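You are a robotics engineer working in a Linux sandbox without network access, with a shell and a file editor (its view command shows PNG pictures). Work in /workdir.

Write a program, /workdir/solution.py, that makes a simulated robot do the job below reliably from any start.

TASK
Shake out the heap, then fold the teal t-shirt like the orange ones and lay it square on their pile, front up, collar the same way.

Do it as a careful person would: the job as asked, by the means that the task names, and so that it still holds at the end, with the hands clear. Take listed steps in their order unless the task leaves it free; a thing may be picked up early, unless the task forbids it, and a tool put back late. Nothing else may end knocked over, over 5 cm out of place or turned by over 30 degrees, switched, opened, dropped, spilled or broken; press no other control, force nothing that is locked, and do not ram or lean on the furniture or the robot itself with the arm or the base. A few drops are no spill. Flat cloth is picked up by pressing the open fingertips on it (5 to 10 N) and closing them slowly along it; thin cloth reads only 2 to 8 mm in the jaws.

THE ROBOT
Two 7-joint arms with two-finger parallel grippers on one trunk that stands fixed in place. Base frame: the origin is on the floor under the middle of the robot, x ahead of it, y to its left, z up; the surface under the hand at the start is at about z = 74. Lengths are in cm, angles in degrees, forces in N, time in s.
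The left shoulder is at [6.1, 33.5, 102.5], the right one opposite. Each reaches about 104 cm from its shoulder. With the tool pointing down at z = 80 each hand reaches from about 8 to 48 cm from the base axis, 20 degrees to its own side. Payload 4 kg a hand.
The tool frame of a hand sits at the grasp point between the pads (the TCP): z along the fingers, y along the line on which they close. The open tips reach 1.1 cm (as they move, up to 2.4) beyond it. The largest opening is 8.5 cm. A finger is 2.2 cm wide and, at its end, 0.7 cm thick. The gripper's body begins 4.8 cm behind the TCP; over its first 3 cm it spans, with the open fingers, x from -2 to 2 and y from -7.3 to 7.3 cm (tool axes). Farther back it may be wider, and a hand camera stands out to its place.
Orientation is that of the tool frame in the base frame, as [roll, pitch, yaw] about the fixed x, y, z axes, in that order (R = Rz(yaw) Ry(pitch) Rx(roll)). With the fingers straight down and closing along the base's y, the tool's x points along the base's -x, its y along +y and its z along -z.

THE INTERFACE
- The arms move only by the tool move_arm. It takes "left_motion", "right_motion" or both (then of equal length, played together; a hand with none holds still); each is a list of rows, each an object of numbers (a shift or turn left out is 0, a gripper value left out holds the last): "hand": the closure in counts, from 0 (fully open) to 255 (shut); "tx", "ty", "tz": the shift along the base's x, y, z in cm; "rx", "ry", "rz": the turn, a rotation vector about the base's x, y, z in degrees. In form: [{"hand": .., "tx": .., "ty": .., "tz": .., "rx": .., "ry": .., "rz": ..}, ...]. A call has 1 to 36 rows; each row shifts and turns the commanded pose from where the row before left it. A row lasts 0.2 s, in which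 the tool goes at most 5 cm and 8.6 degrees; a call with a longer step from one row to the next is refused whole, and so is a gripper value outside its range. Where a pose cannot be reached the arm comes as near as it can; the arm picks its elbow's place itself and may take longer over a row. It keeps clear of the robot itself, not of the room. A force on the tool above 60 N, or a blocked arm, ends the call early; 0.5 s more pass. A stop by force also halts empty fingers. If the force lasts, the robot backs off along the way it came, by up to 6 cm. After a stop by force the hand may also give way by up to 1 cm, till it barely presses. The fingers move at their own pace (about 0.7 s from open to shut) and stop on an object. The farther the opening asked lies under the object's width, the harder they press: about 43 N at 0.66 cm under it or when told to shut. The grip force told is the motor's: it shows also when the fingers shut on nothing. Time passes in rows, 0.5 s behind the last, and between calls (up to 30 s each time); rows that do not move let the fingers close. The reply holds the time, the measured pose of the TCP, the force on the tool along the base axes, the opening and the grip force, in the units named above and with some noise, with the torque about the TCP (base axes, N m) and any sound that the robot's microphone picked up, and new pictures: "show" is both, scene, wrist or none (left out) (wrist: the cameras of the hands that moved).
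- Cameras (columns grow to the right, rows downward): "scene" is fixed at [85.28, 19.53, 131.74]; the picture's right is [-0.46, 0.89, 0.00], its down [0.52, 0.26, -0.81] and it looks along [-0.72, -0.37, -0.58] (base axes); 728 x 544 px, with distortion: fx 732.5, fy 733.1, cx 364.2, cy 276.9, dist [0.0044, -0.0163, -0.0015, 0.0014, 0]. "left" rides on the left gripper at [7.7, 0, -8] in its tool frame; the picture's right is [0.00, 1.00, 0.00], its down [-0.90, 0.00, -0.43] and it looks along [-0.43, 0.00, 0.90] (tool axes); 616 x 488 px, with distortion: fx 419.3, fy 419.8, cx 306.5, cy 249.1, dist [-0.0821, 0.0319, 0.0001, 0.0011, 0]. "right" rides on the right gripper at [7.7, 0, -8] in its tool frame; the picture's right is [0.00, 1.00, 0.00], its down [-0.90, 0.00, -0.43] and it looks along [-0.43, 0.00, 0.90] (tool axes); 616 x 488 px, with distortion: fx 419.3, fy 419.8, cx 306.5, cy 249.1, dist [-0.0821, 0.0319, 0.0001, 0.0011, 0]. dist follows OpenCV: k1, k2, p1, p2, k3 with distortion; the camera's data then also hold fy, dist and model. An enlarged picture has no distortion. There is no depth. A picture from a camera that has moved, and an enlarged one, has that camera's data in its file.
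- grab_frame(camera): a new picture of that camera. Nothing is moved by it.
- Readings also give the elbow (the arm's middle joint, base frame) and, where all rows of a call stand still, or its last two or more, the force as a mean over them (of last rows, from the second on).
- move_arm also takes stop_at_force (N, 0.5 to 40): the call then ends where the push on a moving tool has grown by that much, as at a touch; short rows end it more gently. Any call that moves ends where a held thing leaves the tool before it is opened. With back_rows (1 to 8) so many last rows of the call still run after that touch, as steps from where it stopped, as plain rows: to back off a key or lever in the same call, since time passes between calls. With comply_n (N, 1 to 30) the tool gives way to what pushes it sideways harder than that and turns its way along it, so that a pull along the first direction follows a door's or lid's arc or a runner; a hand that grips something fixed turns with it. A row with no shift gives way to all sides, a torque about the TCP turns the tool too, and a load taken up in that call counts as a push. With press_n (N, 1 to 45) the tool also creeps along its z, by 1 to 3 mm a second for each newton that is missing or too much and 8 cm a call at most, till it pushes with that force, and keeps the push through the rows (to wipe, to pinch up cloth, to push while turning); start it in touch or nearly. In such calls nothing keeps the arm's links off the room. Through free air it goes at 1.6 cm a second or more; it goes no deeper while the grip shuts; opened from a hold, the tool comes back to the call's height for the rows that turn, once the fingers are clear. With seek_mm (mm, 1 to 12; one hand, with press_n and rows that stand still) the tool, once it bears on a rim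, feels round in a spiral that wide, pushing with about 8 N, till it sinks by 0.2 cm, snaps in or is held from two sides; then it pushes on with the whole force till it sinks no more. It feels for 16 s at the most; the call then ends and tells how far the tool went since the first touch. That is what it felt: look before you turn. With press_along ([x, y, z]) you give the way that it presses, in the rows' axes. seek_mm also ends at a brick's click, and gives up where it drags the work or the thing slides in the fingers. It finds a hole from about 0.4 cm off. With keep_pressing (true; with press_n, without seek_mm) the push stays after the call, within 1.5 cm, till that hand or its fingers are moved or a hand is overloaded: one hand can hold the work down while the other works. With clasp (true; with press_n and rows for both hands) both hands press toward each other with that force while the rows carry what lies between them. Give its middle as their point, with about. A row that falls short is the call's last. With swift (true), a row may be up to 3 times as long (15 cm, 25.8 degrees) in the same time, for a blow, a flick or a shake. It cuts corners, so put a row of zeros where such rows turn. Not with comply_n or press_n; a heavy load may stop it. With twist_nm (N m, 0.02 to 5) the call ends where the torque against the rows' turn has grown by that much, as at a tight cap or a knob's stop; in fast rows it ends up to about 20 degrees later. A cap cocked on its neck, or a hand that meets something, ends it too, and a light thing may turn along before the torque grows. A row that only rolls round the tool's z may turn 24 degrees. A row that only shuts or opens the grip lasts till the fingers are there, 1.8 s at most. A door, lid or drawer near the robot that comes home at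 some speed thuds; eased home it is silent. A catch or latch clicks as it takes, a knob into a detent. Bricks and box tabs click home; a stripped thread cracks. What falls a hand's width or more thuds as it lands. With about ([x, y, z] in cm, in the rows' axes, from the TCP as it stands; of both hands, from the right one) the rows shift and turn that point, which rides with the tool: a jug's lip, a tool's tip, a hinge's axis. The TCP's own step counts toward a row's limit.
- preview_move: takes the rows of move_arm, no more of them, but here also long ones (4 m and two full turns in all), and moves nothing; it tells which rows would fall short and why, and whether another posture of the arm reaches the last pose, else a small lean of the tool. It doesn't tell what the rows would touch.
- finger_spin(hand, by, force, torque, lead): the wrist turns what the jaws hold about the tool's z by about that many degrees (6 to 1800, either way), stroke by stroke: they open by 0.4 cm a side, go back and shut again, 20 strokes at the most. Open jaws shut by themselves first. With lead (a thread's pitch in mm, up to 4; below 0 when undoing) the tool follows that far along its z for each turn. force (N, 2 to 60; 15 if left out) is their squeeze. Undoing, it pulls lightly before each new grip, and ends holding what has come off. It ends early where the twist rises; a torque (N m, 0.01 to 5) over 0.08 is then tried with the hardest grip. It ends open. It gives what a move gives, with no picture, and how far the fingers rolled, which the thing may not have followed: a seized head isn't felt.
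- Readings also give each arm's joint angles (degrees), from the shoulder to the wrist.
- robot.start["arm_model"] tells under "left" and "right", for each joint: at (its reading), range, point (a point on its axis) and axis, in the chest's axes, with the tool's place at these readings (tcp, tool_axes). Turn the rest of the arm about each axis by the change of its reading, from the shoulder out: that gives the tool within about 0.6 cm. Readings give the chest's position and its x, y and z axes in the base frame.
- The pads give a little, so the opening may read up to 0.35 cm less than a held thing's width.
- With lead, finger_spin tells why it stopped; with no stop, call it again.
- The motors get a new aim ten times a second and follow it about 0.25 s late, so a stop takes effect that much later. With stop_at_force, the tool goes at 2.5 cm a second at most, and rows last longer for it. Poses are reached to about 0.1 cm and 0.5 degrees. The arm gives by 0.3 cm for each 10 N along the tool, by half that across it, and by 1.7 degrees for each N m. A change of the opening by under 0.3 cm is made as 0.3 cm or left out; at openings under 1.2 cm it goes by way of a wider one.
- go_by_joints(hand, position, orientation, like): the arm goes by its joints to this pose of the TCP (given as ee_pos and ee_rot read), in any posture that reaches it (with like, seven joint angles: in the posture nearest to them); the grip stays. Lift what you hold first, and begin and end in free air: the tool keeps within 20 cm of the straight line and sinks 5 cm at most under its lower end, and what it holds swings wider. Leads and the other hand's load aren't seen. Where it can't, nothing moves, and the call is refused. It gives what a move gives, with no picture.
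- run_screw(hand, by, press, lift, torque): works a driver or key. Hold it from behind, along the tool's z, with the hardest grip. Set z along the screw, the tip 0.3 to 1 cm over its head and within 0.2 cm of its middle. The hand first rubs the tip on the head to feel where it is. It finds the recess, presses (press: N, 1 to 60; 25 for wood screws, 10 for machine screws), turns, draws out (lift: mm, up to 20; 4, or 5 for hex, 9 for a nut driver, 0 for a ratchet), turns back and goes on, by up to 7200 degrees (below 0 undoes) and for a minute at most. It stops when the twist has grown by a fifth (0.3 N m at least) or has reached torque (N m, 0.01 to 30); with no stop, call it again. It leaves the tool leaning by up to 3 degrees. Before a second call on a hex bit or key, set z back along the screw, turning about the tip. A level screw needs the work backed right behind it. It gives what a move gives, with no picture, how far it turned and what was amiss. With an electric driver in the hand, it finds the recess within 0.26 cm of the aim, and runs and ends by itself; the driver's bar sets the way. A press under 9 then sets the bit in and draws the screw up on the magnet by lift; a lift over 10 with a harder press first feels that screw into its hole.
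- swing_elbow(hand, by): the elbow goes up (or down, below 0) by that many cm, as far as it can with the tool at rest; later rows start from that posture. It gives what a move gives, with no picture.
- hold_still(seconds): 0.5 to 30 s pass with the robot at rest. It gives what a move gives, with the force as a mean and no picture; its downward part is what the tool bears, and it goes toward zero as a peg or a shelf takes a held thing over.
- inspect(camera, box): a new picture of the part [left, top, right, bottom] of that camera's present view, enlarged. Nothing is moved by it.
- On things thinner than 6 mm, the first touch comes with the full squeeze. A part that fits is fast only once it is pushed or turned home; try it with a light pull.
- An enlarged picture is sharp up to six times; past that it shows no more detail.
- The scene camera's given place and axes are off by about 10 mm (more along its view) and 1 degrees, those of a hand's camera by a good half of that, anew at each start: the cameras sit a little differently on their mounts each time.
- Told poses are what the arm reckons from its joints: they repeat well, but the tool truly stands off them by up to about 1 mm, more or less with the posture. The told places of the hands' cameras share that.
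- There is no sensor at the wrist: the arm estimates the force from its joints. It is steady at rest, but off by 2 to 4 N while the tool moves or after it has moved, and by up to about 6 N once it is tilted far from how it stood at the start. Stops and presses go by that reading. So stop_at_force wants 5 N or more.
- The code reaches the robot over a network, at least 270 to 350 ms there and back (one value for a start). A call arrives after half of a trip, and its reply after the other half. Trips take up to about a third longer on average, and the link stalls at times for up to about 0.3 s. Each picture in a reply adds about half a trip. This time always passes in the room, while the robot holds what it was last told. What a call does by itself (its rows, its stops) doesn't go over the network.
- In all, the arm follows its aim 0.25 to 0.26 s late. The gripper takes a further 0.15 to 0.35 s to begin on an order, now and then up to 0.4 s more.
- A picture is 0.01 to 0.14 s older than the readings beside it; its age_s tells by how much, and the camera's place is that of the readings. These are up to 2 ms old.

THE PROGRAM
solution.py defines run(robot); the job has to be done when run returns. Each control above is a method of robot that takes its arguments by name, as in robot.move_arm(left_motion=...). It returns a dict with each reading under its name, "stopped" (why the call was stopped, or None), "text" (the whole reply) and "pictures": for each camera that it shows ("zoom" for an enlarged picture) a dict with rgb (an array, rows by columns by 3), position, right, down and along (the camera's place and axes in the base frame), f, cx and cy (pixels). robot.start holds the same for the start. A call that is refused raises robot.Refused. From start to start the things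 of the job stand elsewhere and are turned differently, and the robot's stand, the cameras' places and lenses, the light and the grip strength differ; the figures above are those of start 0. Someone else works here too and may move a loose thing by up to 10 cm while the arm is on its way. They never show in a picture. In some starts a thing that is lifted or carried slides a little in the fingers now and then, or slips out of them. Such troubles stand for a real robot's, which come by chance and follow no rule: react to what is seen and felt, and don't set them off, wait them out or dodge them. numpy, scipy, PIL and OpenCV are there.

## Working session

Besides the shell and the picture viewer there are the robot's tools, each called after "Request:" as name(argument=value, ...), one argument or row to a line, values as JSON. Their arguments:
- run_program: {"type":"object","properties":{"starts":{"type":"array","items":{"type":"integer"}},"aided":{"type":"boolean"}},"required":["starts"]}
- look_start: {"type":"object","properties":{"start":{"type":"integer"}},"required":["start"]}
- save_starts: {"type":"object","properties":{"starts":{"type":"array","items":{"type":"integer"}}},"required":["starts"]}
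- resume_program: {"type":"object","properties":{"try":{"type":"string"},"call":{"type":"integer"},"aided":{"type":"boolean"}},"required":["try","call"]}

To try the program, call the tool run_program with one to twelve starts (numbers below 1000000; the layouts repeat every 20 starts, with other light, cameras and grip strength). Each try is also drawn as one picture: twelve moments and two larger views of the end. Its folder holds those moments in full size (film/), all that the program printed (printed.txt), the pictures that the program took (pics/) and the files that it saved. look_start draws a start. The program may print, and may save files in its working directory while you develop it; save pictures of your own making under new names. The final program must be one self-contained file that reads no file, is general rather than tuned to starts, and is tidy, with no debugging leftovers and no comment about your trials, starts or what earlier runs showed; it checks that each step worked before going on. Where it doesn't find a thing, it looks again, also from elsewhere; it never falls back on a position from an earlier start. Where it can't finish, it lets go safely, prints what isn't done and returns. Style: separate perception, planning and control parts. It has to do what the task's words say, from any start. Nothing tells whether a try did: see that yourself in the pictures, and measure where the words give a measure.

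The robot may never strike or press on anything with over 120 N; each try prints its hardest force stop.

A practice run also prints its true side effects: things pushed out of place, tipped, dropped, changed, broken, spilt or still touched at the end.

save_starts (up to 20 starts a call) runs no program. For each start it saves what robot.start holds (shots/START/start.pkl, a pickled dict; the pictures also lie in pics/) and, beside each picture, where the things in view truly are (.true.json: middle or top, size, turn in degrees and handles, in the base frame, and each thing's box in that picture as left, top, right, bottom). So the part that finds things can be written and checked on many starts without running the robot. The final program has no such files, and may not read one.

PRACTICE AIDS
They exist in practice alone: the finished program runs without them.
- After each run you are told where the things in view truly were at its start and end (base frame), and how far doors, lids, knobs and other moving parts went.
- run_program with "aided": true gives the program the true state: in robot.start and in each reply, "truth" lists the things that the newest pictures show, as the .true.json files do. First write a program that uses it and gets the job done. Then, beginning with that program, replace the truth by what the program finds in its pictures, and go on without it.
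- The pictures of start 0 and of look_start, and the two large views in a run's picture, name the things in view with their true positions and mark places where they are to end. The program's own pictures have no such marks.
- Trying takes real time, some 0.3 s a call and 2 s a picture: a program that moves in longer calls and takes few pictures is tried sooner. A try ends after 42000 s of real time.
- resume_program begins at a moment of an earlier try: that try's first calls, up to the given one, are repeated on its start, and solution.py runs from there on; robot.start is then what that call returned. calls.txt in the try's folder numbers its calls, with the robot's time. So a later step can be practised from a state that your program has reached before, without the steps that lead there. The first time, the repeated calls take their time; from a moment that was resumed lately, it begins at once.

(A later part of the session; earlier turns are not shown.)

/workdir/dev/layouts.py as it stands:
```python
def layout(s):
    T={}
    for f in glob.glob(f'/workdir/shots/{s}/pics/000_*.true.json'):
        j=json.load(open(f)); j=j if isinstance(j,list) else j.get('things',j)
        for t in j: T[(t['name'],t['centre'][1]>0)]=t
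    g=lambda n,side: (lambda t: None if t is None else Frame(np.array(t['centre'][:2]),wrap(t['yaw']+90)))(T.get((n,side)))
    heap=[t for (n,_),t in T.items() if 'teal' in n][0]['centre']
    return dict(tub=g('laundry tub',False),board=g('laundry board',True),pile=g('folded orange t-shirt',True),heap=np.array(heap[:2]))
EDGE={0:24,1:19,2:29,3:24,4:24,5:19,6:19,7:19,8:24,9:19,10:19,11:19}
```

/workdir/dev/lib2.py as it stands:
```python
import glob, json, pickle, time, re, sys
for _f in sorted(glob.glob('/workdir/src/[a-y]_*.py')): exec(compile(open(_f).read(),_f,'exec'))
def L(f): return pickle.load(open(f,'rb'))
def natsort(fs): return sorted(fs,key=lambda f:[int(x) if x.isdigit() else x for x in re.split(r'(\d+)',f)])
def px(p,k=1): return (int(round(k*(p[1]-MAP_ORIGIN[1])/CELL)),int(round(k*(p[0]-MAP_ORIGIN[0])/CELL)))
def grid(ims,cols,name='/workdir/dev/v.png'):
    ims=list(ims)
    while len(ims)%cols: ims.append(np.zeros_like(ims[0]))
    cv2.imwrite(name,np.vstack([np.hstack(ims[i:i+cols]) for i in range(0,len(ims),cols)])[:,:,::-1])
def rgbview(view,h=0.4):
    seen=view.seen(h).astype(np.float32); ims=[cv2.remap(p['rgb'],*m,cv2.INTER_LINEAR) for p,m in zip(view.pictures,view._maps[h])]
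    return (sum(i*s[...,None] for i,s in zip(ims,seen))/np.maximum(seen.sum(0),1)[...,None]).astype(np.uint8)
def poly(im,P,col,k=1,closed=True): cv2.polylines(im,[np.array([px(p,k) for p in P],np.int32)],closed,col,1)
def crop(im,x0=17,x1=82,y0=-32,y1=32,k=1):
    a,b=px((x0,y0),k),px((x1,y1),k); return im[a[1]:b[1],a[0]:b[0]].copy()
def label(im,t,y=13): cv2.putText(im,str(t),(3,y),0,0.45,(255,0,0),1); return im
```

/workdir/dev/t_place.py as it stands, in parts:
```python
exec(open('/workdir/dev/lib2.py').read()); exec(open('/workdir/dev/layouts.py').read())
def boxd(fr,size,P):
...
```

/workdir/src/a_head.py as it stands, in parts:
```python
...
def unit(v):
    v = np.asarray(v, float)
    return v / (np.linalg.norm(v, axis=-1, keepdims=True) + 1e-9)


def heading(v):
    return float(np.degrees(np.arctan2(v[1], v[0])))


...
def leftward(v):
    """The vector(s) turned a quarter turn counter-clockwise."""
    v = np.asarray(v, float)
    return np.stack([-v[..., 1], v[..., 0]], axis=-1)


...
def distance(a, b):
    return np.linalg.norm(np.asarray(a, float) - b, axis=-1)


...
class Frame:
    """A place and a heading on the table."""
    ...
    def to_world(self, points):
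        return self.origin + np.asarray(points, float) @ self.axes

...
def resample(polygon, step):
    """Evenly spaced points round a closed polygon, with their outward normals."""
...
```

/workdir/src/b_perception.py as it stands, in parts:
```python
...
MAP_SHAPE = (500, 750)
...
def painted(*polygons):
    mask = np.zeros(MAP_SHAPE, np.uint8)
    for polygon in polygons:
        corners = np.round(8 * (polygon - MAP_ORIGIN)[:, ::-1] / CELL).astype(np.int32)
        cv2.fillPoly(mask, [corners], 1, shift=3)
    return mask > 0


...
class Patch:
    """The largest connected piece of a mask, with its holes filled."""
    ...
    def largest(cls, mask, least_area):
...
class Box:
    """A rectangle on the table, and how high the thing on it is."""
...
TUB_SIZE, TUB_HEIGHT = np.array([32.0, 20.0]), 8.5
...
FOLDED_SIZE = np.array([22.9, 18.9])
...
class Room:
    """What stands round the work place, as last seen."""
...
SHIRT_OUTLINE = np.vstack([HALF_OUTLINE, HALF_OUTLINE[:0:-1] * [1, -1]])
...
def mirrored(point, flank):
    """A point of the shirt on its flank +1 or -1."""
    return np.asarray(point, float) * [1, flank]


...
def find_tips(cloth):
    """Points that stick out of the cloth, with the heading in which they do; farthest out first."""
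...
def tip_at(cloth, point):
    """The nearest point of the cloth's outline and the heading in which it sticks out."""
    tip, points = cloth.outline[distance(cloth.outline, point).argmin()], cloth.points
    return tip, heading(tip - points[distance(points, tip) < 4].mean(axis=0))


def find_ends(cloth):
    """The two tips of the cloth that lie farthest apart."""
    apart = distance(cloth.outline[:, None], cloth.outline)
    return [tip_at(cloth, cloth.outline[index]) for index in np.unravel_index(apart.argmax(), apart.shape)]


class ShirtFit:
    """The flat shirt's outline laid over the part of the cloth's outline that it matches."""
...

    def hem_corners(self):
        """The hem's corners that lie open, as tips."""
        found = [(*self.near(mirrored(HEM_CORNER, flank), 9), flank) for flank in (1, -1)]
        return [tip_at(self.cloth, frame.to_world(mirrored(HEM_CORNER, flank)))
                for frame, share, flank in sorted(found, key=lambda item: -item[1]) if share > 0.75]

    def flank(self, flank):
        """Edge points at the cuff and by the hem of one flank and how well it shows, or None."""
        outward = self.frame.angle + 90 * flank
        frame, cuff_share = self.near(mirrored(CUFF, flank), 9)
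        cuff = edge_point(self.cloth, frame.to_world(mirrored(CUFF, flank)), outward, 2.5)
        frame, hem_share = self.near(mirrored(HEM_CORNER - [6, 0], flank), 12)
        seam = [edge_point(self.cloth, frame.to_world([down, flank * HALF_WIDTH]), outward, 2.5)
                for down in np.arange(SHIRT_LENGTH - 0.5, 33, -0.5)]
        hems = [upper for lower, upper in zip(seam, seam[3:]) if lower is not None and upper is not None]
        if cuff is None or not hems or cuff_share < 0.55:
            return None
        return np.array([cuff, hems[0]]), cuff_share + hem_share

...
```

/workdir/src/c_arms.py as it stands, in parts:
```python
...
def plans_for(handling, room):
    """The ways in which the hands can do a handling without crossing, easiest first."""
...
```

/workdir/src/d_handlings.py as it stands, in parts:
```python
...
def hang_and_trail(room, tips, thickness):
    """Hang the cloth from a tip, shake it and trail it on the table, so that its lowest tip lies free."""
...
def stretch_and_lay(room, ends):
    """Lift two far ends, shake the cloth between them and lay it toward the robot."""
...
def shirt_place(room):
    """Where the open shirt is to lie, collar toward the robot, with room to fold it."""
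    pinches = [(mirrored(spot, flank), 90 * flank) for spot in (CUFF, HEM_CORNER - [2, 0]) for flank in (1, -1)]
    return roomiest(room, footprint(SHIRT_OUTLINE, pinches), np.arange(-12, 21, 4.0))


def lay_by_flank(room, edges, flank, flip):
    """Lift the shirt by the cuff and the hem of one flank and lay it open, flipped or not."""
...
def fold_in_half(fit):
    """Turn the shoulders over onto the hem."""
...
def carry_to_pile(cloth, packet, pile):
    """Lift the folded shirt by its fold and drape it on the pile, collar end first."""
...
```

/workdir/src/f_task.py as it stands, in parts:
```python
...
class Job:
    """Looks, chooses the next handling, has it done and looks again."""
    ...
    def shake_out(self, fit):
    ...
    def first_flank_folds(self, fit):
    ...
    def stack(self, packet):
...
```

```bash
        return self.overhead({"left": np.array([max(place[0] - 3.5, 41), place[1], 117, 0, 25, 0])})

    def prepare(self):
        """Calibrate the cameras and survey the table."""
        self.hands.face_outward()
        for view in CALIBRATION_VIEWS:
            poses = {side: np.array(view, float) * [1, OUTWARD[side], 1, OUTWARD[side], 1, OUTWARD[side]] for side in SIDES}
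            self.shots += self.hands.pictures_from(poses).items()
        pictures = self.hands.pictures_from(LOOK_POSES)
        self.mounts = calibrate_mounts(self.shots + list(pictures.items())) or dict.fromkeys(SIDES, np.zeros(6))
        view = Overhead(remounted(picture, self.mounts[side]) for side, picture in pictures.items())
        self.room = Room(find_table_edge(view))
        self.room.update(view)
        self.room.update(self.look_at_pile())
        self.look(1.0)

    def choose(self, handlings):
        for handling in handlings:
            for plan in plans_for(handling, self.room)[:4]:
                if self.hands.can_do(plan):
                    return plan
        return None

    def attempt(self, handlings, height=0.4):
        """Do the first handling that the arms can, and look; None if there is none, else whether it ran through."""
        plan = self.choose(handlings)
        if plan is None:
            return None
        self.handlings += 1
        if self.handlings > MOST_HANDLINGS:
            raise GiveUp("too many steps went wrong")
        try:
            self.hands.perform(plan)
            done = True
        except Interrupted as trouble:
            print(f"{plan.handling.name}: {trouble}")
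            self.hands.let_go()
            done = False
        self.look(height)
        return done

    def shake_out(self, fit):
        tips = fit.hem_corners() + find_tips(self.cloth)
        thickness = 0.7 if self.cloth.area > 550 else 3.0
        done = self.attempt(hang_and_trail(self.room, tips, thickness), 0.8)
        if done is None:
            raise GiveUp("no part of the shirt can be reached")
        if done:
            self.attempt(stretch_and_lay(self.room, find_ends(self.cloth)))

    def lay_open(self, fit):
        face_up = find_print(self.view, self.cloth, 0.4) is not None
        flanks = [(flank, *found) for flank in (1, -1) if (found := fit.flank(flank))]
        flanks.sort(key=lambda item: -item[2])
        return self.attempt(handling for flank, edges, _ in flanks for flip in (face_up, not face_up)
                            for handling in lay_by_flank(self.room, edges, flank, flip))

    def ready_to_fold(self, fit):
        return fit.flat and abs(fit.frame.angle) < 40 and find_print(self.view, self.cloth, 0.4) is None

    def first_flank_folds(self, fit):
        edges = {flank: fit.flank(flank) for flank in (1, -1)}
        if not all(edges.values()):
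            return
        for pull, flank in product((0, 2, 4, 7), (-1, 1)):
            shift = (pull + OPENING / 2 + 0.5) * flank * leftward(direction(fit.frame.angle))
            later = Frame(fit.frame.origin + shift, fit.frame.angle)
            if plans_for(fold_flank(later, edges[-flank][0] + shift, -flank, FOLDED_SIZE[1] / 2, 0), self.room):
                self.folded_flank, self.expected = flank, later
                yield fold_flank(fit.frame, edges[flank][0], flank, FOLDED_SIZE[1] / 2, pull)

    def refit(self, frame):
        shifts = [0, -1.5, 1.5, -3, 3]
        fits = [ShirtFit(self.cloth, Frame(frame.to_world([0, shift]), frame.angle)) for shift in shifts]
        return max(fits, key=lambda fit: fit.score)

    def flank_is_folded(self, fit, flank):
        edge = fold_edge(fit, flank)
        return np.abs(edge - FOLDED_SIZE[1] / 2).max() < 2.0

    def fold(self, fit):
        """Fold both flanks and then in half; the folded shirt's box, or None if a fold failed."""
        if not self.attempt(self.first_flank_folds(fit), 0.5):
            return None
        first = self.folded_flank
        fit = self.refit(self.expected)
        edges = fit.flank(-first)
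        if not self.flank_is_folded(fit, first) or not edges:
            return None
        half_width = np.clip(FOLDED_SIZE[1] - np.median(fold_edge(fit, first)), 9.0, 10.0)
        if not self.attempt([fold_flank(fit.frame, edges[0], -first, half_width, 0)], 0.6):
            return None
        fit = self.refit(Frame(fit.frame.to_world([0, -first * OPENING / 2]), fit.frame.angle))
        if not (self.flank_is_folded(fit, 1) and self.flank_is_folded(fit, -1)):
            return None
        if not self.attempt(fold_in_half(fit), 1.2):
            return None
        return folded_shirt(self.view, self.cloth, FOLDED_HEIGHT)

    def stack(self, packet):
        pile = find_pile(self.look_at_pile())
        if pile is None:
            raise GiveUp("the orange pile is nowhere to be seen")
        if not self.attempt(carry_to_pile(self.cloth, packet, pile), PILE_HEIGHT + 1.2):
            return False
        self.look_at_pile()
        return True

    def do(self):
        self.prepare()
        while True:
            fit, before = ShirtFit.best(self.cloth), self.handlings
            if self.ready_to_fold(fit):
                packet = self.fold(fit)
                if packet and self.stack(packet):
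                    return
            if self.handlings == before and self.lay_open(fit) is None:
                self.shake_out(fit)


def run(robot):
    job = Job(robot)
    try:
        job.do()
    except (GiveUp, Interrupted, robot.Refused) as reason:
        job.hands.let_go()
        print(f"Not done: {reason}")
EOF
cat > dev/t_fit.py <<'EOF'
exec(open('/workdir/dev/lib2.py').read())
M=L('/workdir/dev/mounts004.pkl'); ims=[]
for f in natsort(glob.glob('/workdir/runs/004_start*/laid*.pkl')):
    s=int(re.search(r'start(\d+)',f).group(1)); m=M[s]; r=L(f)
    if len([a for a in SIDES if a in r['pictures']])<2: continue
    v=Overhead([remounted(r['pictures'][a],m[a]) for a in SIDES]); c=find_cloth(v)
    if c is None: continue
    t0=time.time(); fit=ShirtFit.best(c); dt=time.time()-t0
    im=rgbview(v); poly(im,fit.frame.to_world(SHIRT_OUTLINE),(255,0,255))
    sh=[]
    for fl in (1,-1):
        o=fit.flank(fl)
        if o: poly(im,o[0],(255,255,0)); sh.append(round(o[1],1))
    for t,a in fit.hem_corners(): poly(im,[t,t+3*direction(a)],(255,0,0))
    im=cv2.resize(crop(im,17,82,-32,32),None,fx=0.72,fy=0.72,interpolation=cv2.INTER_AREA)
    ims.append(label(label(im,f"{s}:{f.split('laid')[1][:-4]} {fit.score:.0f} {sh}"),f"{c.area:.0f} {np.mean(fit.gaps<1.6):.2f}",28))
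grid(ims,6)
EOF
python dev/t_fit.py
```

```text
(no output)
```

View /workdir/dev/v.png

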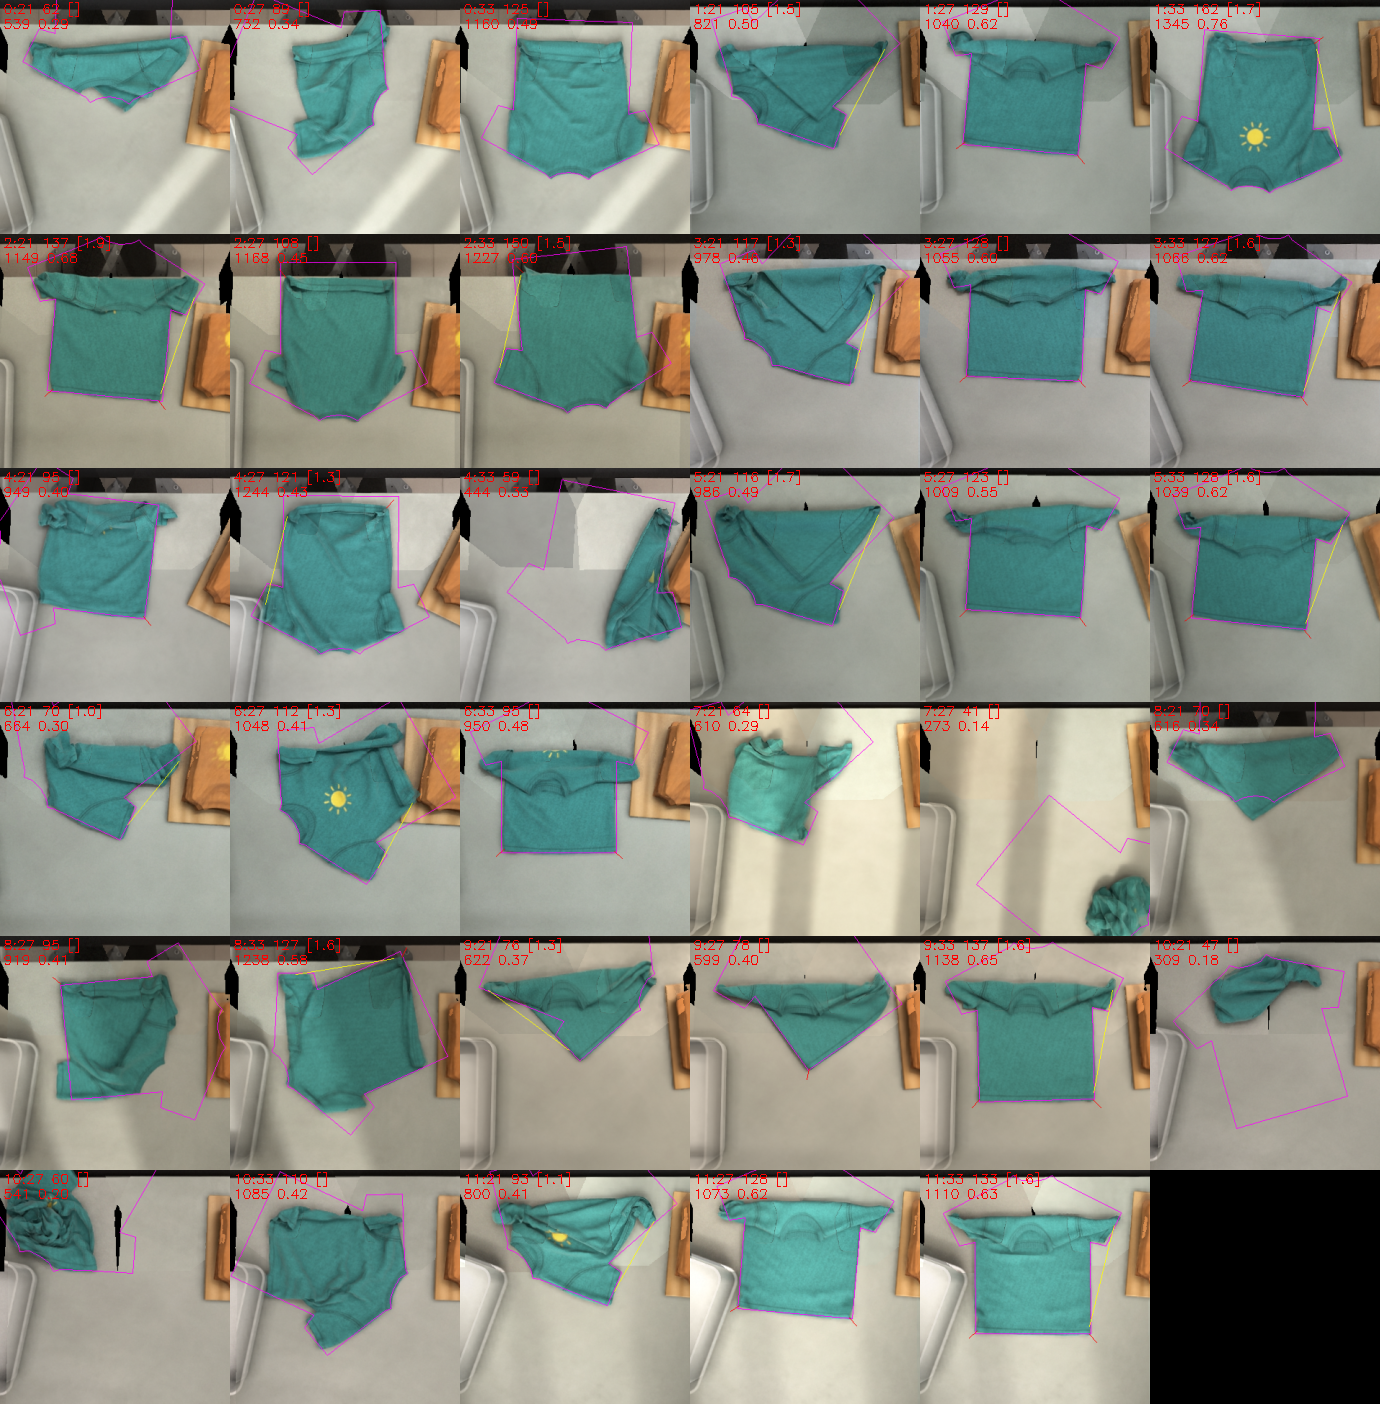

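```bash
cd /workdir; python - <<'EOF'
s=open('src/b_perception.py').read()
a=s.index('    def hem_corners(self):'); b=s.index('    def flank(self, flank):')
s=s[:a]+s[b:]
s=s.replace('''def find_ends(cloth):''','''def find_hem_corners(cloth):
    """Square corners between two long straight edges, as tips; the cleanest first."""
    ring = cloth.outline
    legs = [np.stack([np.roll(ring, way * steps, axis=0) - ring for steps in range(4, 37, 4)]) for way in (1, -1)]
    ways = [unit(leg[-1]) for leg in legs]
    crooked = np.max([np.abs(np.sum(leg * leftward(way), axis=-1)).max(axis=0) for leg, way in zip(legs, ways)], axis=0)
    skew = np.abs(np.sum(ways[0] * ways[1], axis=1))
    convex = np.sum((ways[0] + ways[1]) * cloth.normals, axis=1) < 0
    corners = []
    for index in np.argsort(crooked + skew):
        if convex[index] and crooked[index] < 0.8 and skew[index] < 0.25:
            if all(distance(ring[index], other) > 6 for other, _ in corners):
                corners.append(tip_at(cloth, ring[index]))
    return corners


def find_ends(cloth):''')
s=s.replace("if cuff is None or not hems or cuff_share < 0.55:","if cuff is None or not hems or cuff_share < 0.55 or self.score < 88:")
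open('src/b_perception.py','w').write(s)
s=open('src/f_task.py').read()
s=s.replace("fit.hem_corners()","find_hem_corners(self.cloth)").replace("def shake_out(self, fit)","def shake_out(self)").replace("self.shake_out(fit)","self.shake_out()")
open('src/f_task.py','w').write(s)
EOF
sed -i 's/fit.hem_corners()/find_hem_corners(c)/' dev/t_fit.py
cat >> dev/layouts.py <<'EOF'
def room_of(s):
    l=layout(s); e=EDGE.get(s, 19 if l['heap'][0]<46.5 else 24 if l['heap'][0]<51.5 else 29)
    r=Room(e-0.3); r.things={'tub':Box(l['tub'],TUB_SIZE,8.5),'warm':Box(l['board'],np.array([29,22.5]),0.9),'orange':Box(l['pile'],np.array([24,20.3]),4.8)}
    return r,l
def patch(*polys): return Patch.largest(painted(*polys),10)
def folded_outline(flanks,w=9.45):
    P=SHIRT_OUTLINE.copy(); Q=resample(P,0.3)[0]
    for f in flanks: Q[:,1]=f*np.minimum(f*Q[:,1],w)
    return Q
EOF
cat > dev/t_plan.py <<'EOF'
exec(open('/workdir/dev/lib2.py').read()); exec(open('/workdir/dev/layouts.py').read())
rng=np.random.default_rng(0); ims=[]
def n(hs,room):
    return sum(len(plans_for(h,room)) for h in hs)
for s in range(20):
    room,l=room_of(s); out={}; t0=time.time()
    heap=patch(l['heap']+np.array([[10,0],[4,8],[-3,11],[-10,1],[-4,-9],[3,-11]]))
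    h=next(hang_and_trail(room,find_tips(heap),3)); out['hang']=n([h],room)
    tr=h.tracks[0]; a=tr[-3,:2]; w=unit(tr[3,:2]-a)
    trail=patch(Frame(a,heading(w)).to_world([[-2,0],[25,7],[49,0],[25,-7]]))
    h2=next(stretch_and_lay(room,find_ends(trail))); out['stretch']=n([h2],room)
    e=h2.tracks[:,-3,:2]; e=e[np.argsort(e[:,1])]; im=np.full(MAP_SHAPE+(3,),200,np.uint8)
    for f in (1,-1):
        S2,H1=np.array([10.5,-24.7*f]),np.array([44,16.*f]); A,B=(e[0],e[1]) if f==1 else (e[1],e[0])
        fr=Frame(np.zeros(2),heading(B-A)-heading(H1-S2)); fr=Frame((A+B)/2-fr.to_world((S2+H1)/2),fr.angle)
        Q=SHIRT_OUTLINE*[1,f]; pts=np.vstack([Q[:9]*[1,1],[S2],Q[-5:]]); pts=np.vstack([mirrored(p,1) for p in [*Q[:9],*Q[12:]]])
        D=patch(fr.to_world(pts)); fit=ShirtFit(D,fr); fit.score=100; o=fit.flank(f)
        poly(im,D.outline,(150,150,255))
        out[f'D{f}']=[n(lay_by_flank(room,o[0],f,flip),room) for flip in (0,1)] if o else None
    pl=shirt_place(room); res=[]
    for k in range(6):
        fr=Frame(pl.origin+(rng.uniform(-2,2,2) if k else 0),pl.angle+(rng.uniform(-4,4) if k else 0)); c=patch(fr.to_world(SHIRT_OUTLINE)); fit=ShirtFit(c,fr)
        if k==0: out['relay']=[n(lay_by_flank(room,fit.flank(f)[0],f,flip),room) for f in (1,-1) for flip in (0,1)]
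        j=Job.__new__(Job); j.room=room; ok='-'
        for h in j.first_flank_folds(fit):
            if plans_for(h,room):
                e2=j.expected; f2=Frame(e2.to_world([0,-j.folded_flank*2]),e2.angle); ok=f'{j.folded_flank}:{distance(e2.origin,fr.origin)-2.6:.0f}'
                c=patch(f2.to_world(folded_outline((1,-1)))); ok+=f'h{n(fold_in_half(ShirtFit(c,f2)),room)}'
                pk=Box(Frame(f2.to_world([33,0]),f2.angle),np.array([21.5,19]),2.0); c=patch(pk.corners)
                ok+=f"c{n(carry_to_pile(c,pk,Box(l['pile'],FOLDED_SIZE,4.8)),room)}"; break
        res.append(ok)
    print(s,out,pl.origin.round(),pl.angle,res,round(time.time()-t0,1))
    for b in room.things.values(): poly(im,b.corners,(0,0,0))
    poly(im,pl.to_world(SHIRT_OUTLINE),(255,0,0)); poly(im,trail.outline,(0,150,0)); poly(im,[(room.table_edge,-60),(room.table_edge,60)],(0,0,0))
    ims.append(label(cv2.resize(crop(im,15,90,-60,55),None,fx=0.5,fy=0.5,interpolation=cv2.INTER_AREA),s))
grid(ims,5)
EOF
python dev/t_plan.py
```

```text
0 {'hang': 3, 'stretch': 1, 'D1': None, 'D-1': None, 'relay': [3, 3, 4, 3]} [26. -7.] 8.0 ['-1:-0h8c4', '1:-0h8c4', '-1:-0h0c4', '-1:-0h8c4', '1:0h8c4', '1:2h8c4'] 2.9
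1 {'hang': 3, 'stretch': 1, 'D1': None, 'D-1': None, 'relay': [3, 2, 4, 2]} [21. -2.] 0.0 ['-1:-0h8c4', '-1:0h8c4', '1:0h8c4', '-1:0h8c4', '-1:-0h8c4', '-1:-0h8c4'] 2.5
2 {'hang': 3, 'stretch': 1, 'D1': None, 'D-1': None, 'relay': [3, 2, 2, 1]} [31. -6.] 0.0 ['-1:-0h8c4', '1:0h8c4', '1:0h8c4', '-1:-0h8c4', '-1:-0h8c4', '1:0h8c4'] 2.7
3 {'hang': 3, 'stretch': 1, 'D1': None, 'D-1': None, 'relay': [4, 2, 2, 2]} [ 27. -10.] 16.0 ['-1:-0h4c4', '1:0h4c4', '-1:0h0c4', '-1:-0h4c4', '1:0h4c4', '1:0h4c4'] 2.2
4 {'hang': 3, 'stretch': 1, 'D1': None, 'D-1': None, 'relay': [3, 2, 1, 0]} [26. -3.] 4.0 ['-1:0h8c4', '1:-0h8c4', '-1:-0h8c4', '-1:0h8c4', '-1:-0h8c4', '-1:-0h8c4'] 2.5
5 {'hang': 3, 'stretch': 1, 'D1': None, 'D-1': None, 'relay': [3, 3, 4, 3]} [21. -7.] 8.0 ['-1:-0h4c8', '-1:-0h4c8', '-1:0h4c8', '-1:-0h4c8', '-1:-0h4c8', '-1:-0h4c8'] 2.4
6 {'hang': 3, 'stretch': 1, 'D1': None, 'D-1': None, 'relay': [3, 3, 4, 4]} [ 21. -12.] 0.0 ['-1:-0h8c4', '-1:0h8c4', '-1:-0h8c4', '-1:-0h4c4', '1:-0h8c4', '-1:0h8c4'] 2.5
7 {'hang': 3, 'stretch': 1, 'D1': None, 'D-1': None, 'relay': [4, 3, 1, 1]} [21. -4.] 8.0 ['-1:-0h8c8', '-1:0h4c8', '-1:-0h4c8', '-1:0h8c8', '-1:-0h4c8', '-1:0h8c8'] 2.4
8 {'hang': 3, 'stretch': 1, 'D1': None, 'D-1': None, 'relay': [3, 2, 1, 0]} [26. -1.] 0.0 ['-1:-0h8c8', '-1:-0h8c8', '1:0h8c8', '1:0h8c8', '-1:-0h8c8', '-1:0h8c8'] 2.7
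9 {'hang': 3, 'stretch': 1, 'D1': None, 'D-1': None, 'relay': [3, 3, 1, 1]} [21. -5.] 8.0 ['-1:-0h6c8', '-1:-0h4c8', '-1:-0h8c8', '-1:0h8c8', '-1:-0h8c8', '-1:0h4c8'] 2.5
10 {'hang': 3, 'stretch': 1, 'D1': None, 'D-1': None, 'relay': [4, 3, 1, 1]} [21. -3.] 4.0 ['-1:0h8c4', '-1:0h8c4', '-1:-0h8c4', '-1:0h8c4', '-1:-0h8c4', '-1:0h8c4'] 2.5
11 {'hang': 3, 'stretch': 1, 'D1': None, 'D-1': None, 'relay': [3, 2, 1, 1]} [21. -2.] 4.0 ['-1:0h8c4', '-1:0h8c4', '-1:0h8c4', '-1:-0h8c4', '-1:-0h8c4', '-1:0h8c4'] 2.4
12 {'hang': 3, 'stretch': 1, 'D1': None, 'D-1': None, 'relay': [3, 3, 1, 1]} [22. -5.] 12.0 ['-1:-0h4c8', '1:-0h6c8', '-1:-0h8c8', '-1:0h4c8', '-1:-0h4c8', '1:-0h4c8'] 2.5
13 {'hang': 3, 'stretch': 1, 'D1': None, 'D-1': None, 'relay': [4, 3, 4, 3]} [21. -3.] 4.0 ['-1:0h8c8', '1:0h8c8', '1:0h8c8', '-1:0h8c8', '1:0h8c8', '-1:-0h8c8'] 2.8
14 {'hang': 3, 'stretch': 1, 'D1': None, 'D-1': None, 'relay': [4, 3, 1, 1]} [21. -4.] 8.0 ['-1:-0h8c4', '1:-0h8c4', '-1:-0h8c4', '-1:0h4c4', '-1:-0h8c4', '-1:-0h2c4'] 2.6
15 {'hang': 3, 'stretch': 1, 'D1': None, 'D-1': None, 'relay': [3, 2, 1, 0]} [21. -1.] 0.0 ['-1:-0h8c4', '1:0h8c4', '-1:0h8c4', '-1:-0h8c4', '1:0h8c4', '1:2h8c4'] 2.9
16 {'hang': 3, 'stretch': 1, 'D1': None, 'D-1': None, 'relay': [2, 2, 0, 0]} [ 32. -14.] 16.0 ['-1:-0h4c4', '-1:-0h4c4', '-1:-0h4c4', '-1:0h8c4', '1:0h4c4', '-1:0h4c4'] 2.2
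17 {'hang': 3, 'stretch': 1, 'D1': None, 'D-1': None, 'relay': [4, 3, 1, 1]} [21. -4.] 8.0 ['-1:-0h8c4', '-1:-0h8c4', '-1:-0h6c4', '-1:0h8c4', '-1:-0h4c4', '1:-0h8c4'] 2.6
18 {'hang': 3, 'stretch': 1, 'D1': None, 'D-1': None, 'relay': [3, 3, 0, 0]} [22. -3.] 12.0 ['-1:-0h4c8', '-', '1:2h4c8', '1:2h4c8', '-', '1:2h4c8'] 3.5
19 {'hang': 3, 'stretch': 1, 'D1': None, 'D-1': None, 'relay': [3, 2, 4, 2]} [21. -3.] 0.0 ['-1:-0h8c4', '-1:0h8c4', '-1:-0h8c4', '-1:-0h8c4', '-1:-0h8c4', '-1:-0h8c4'] 2.6
```

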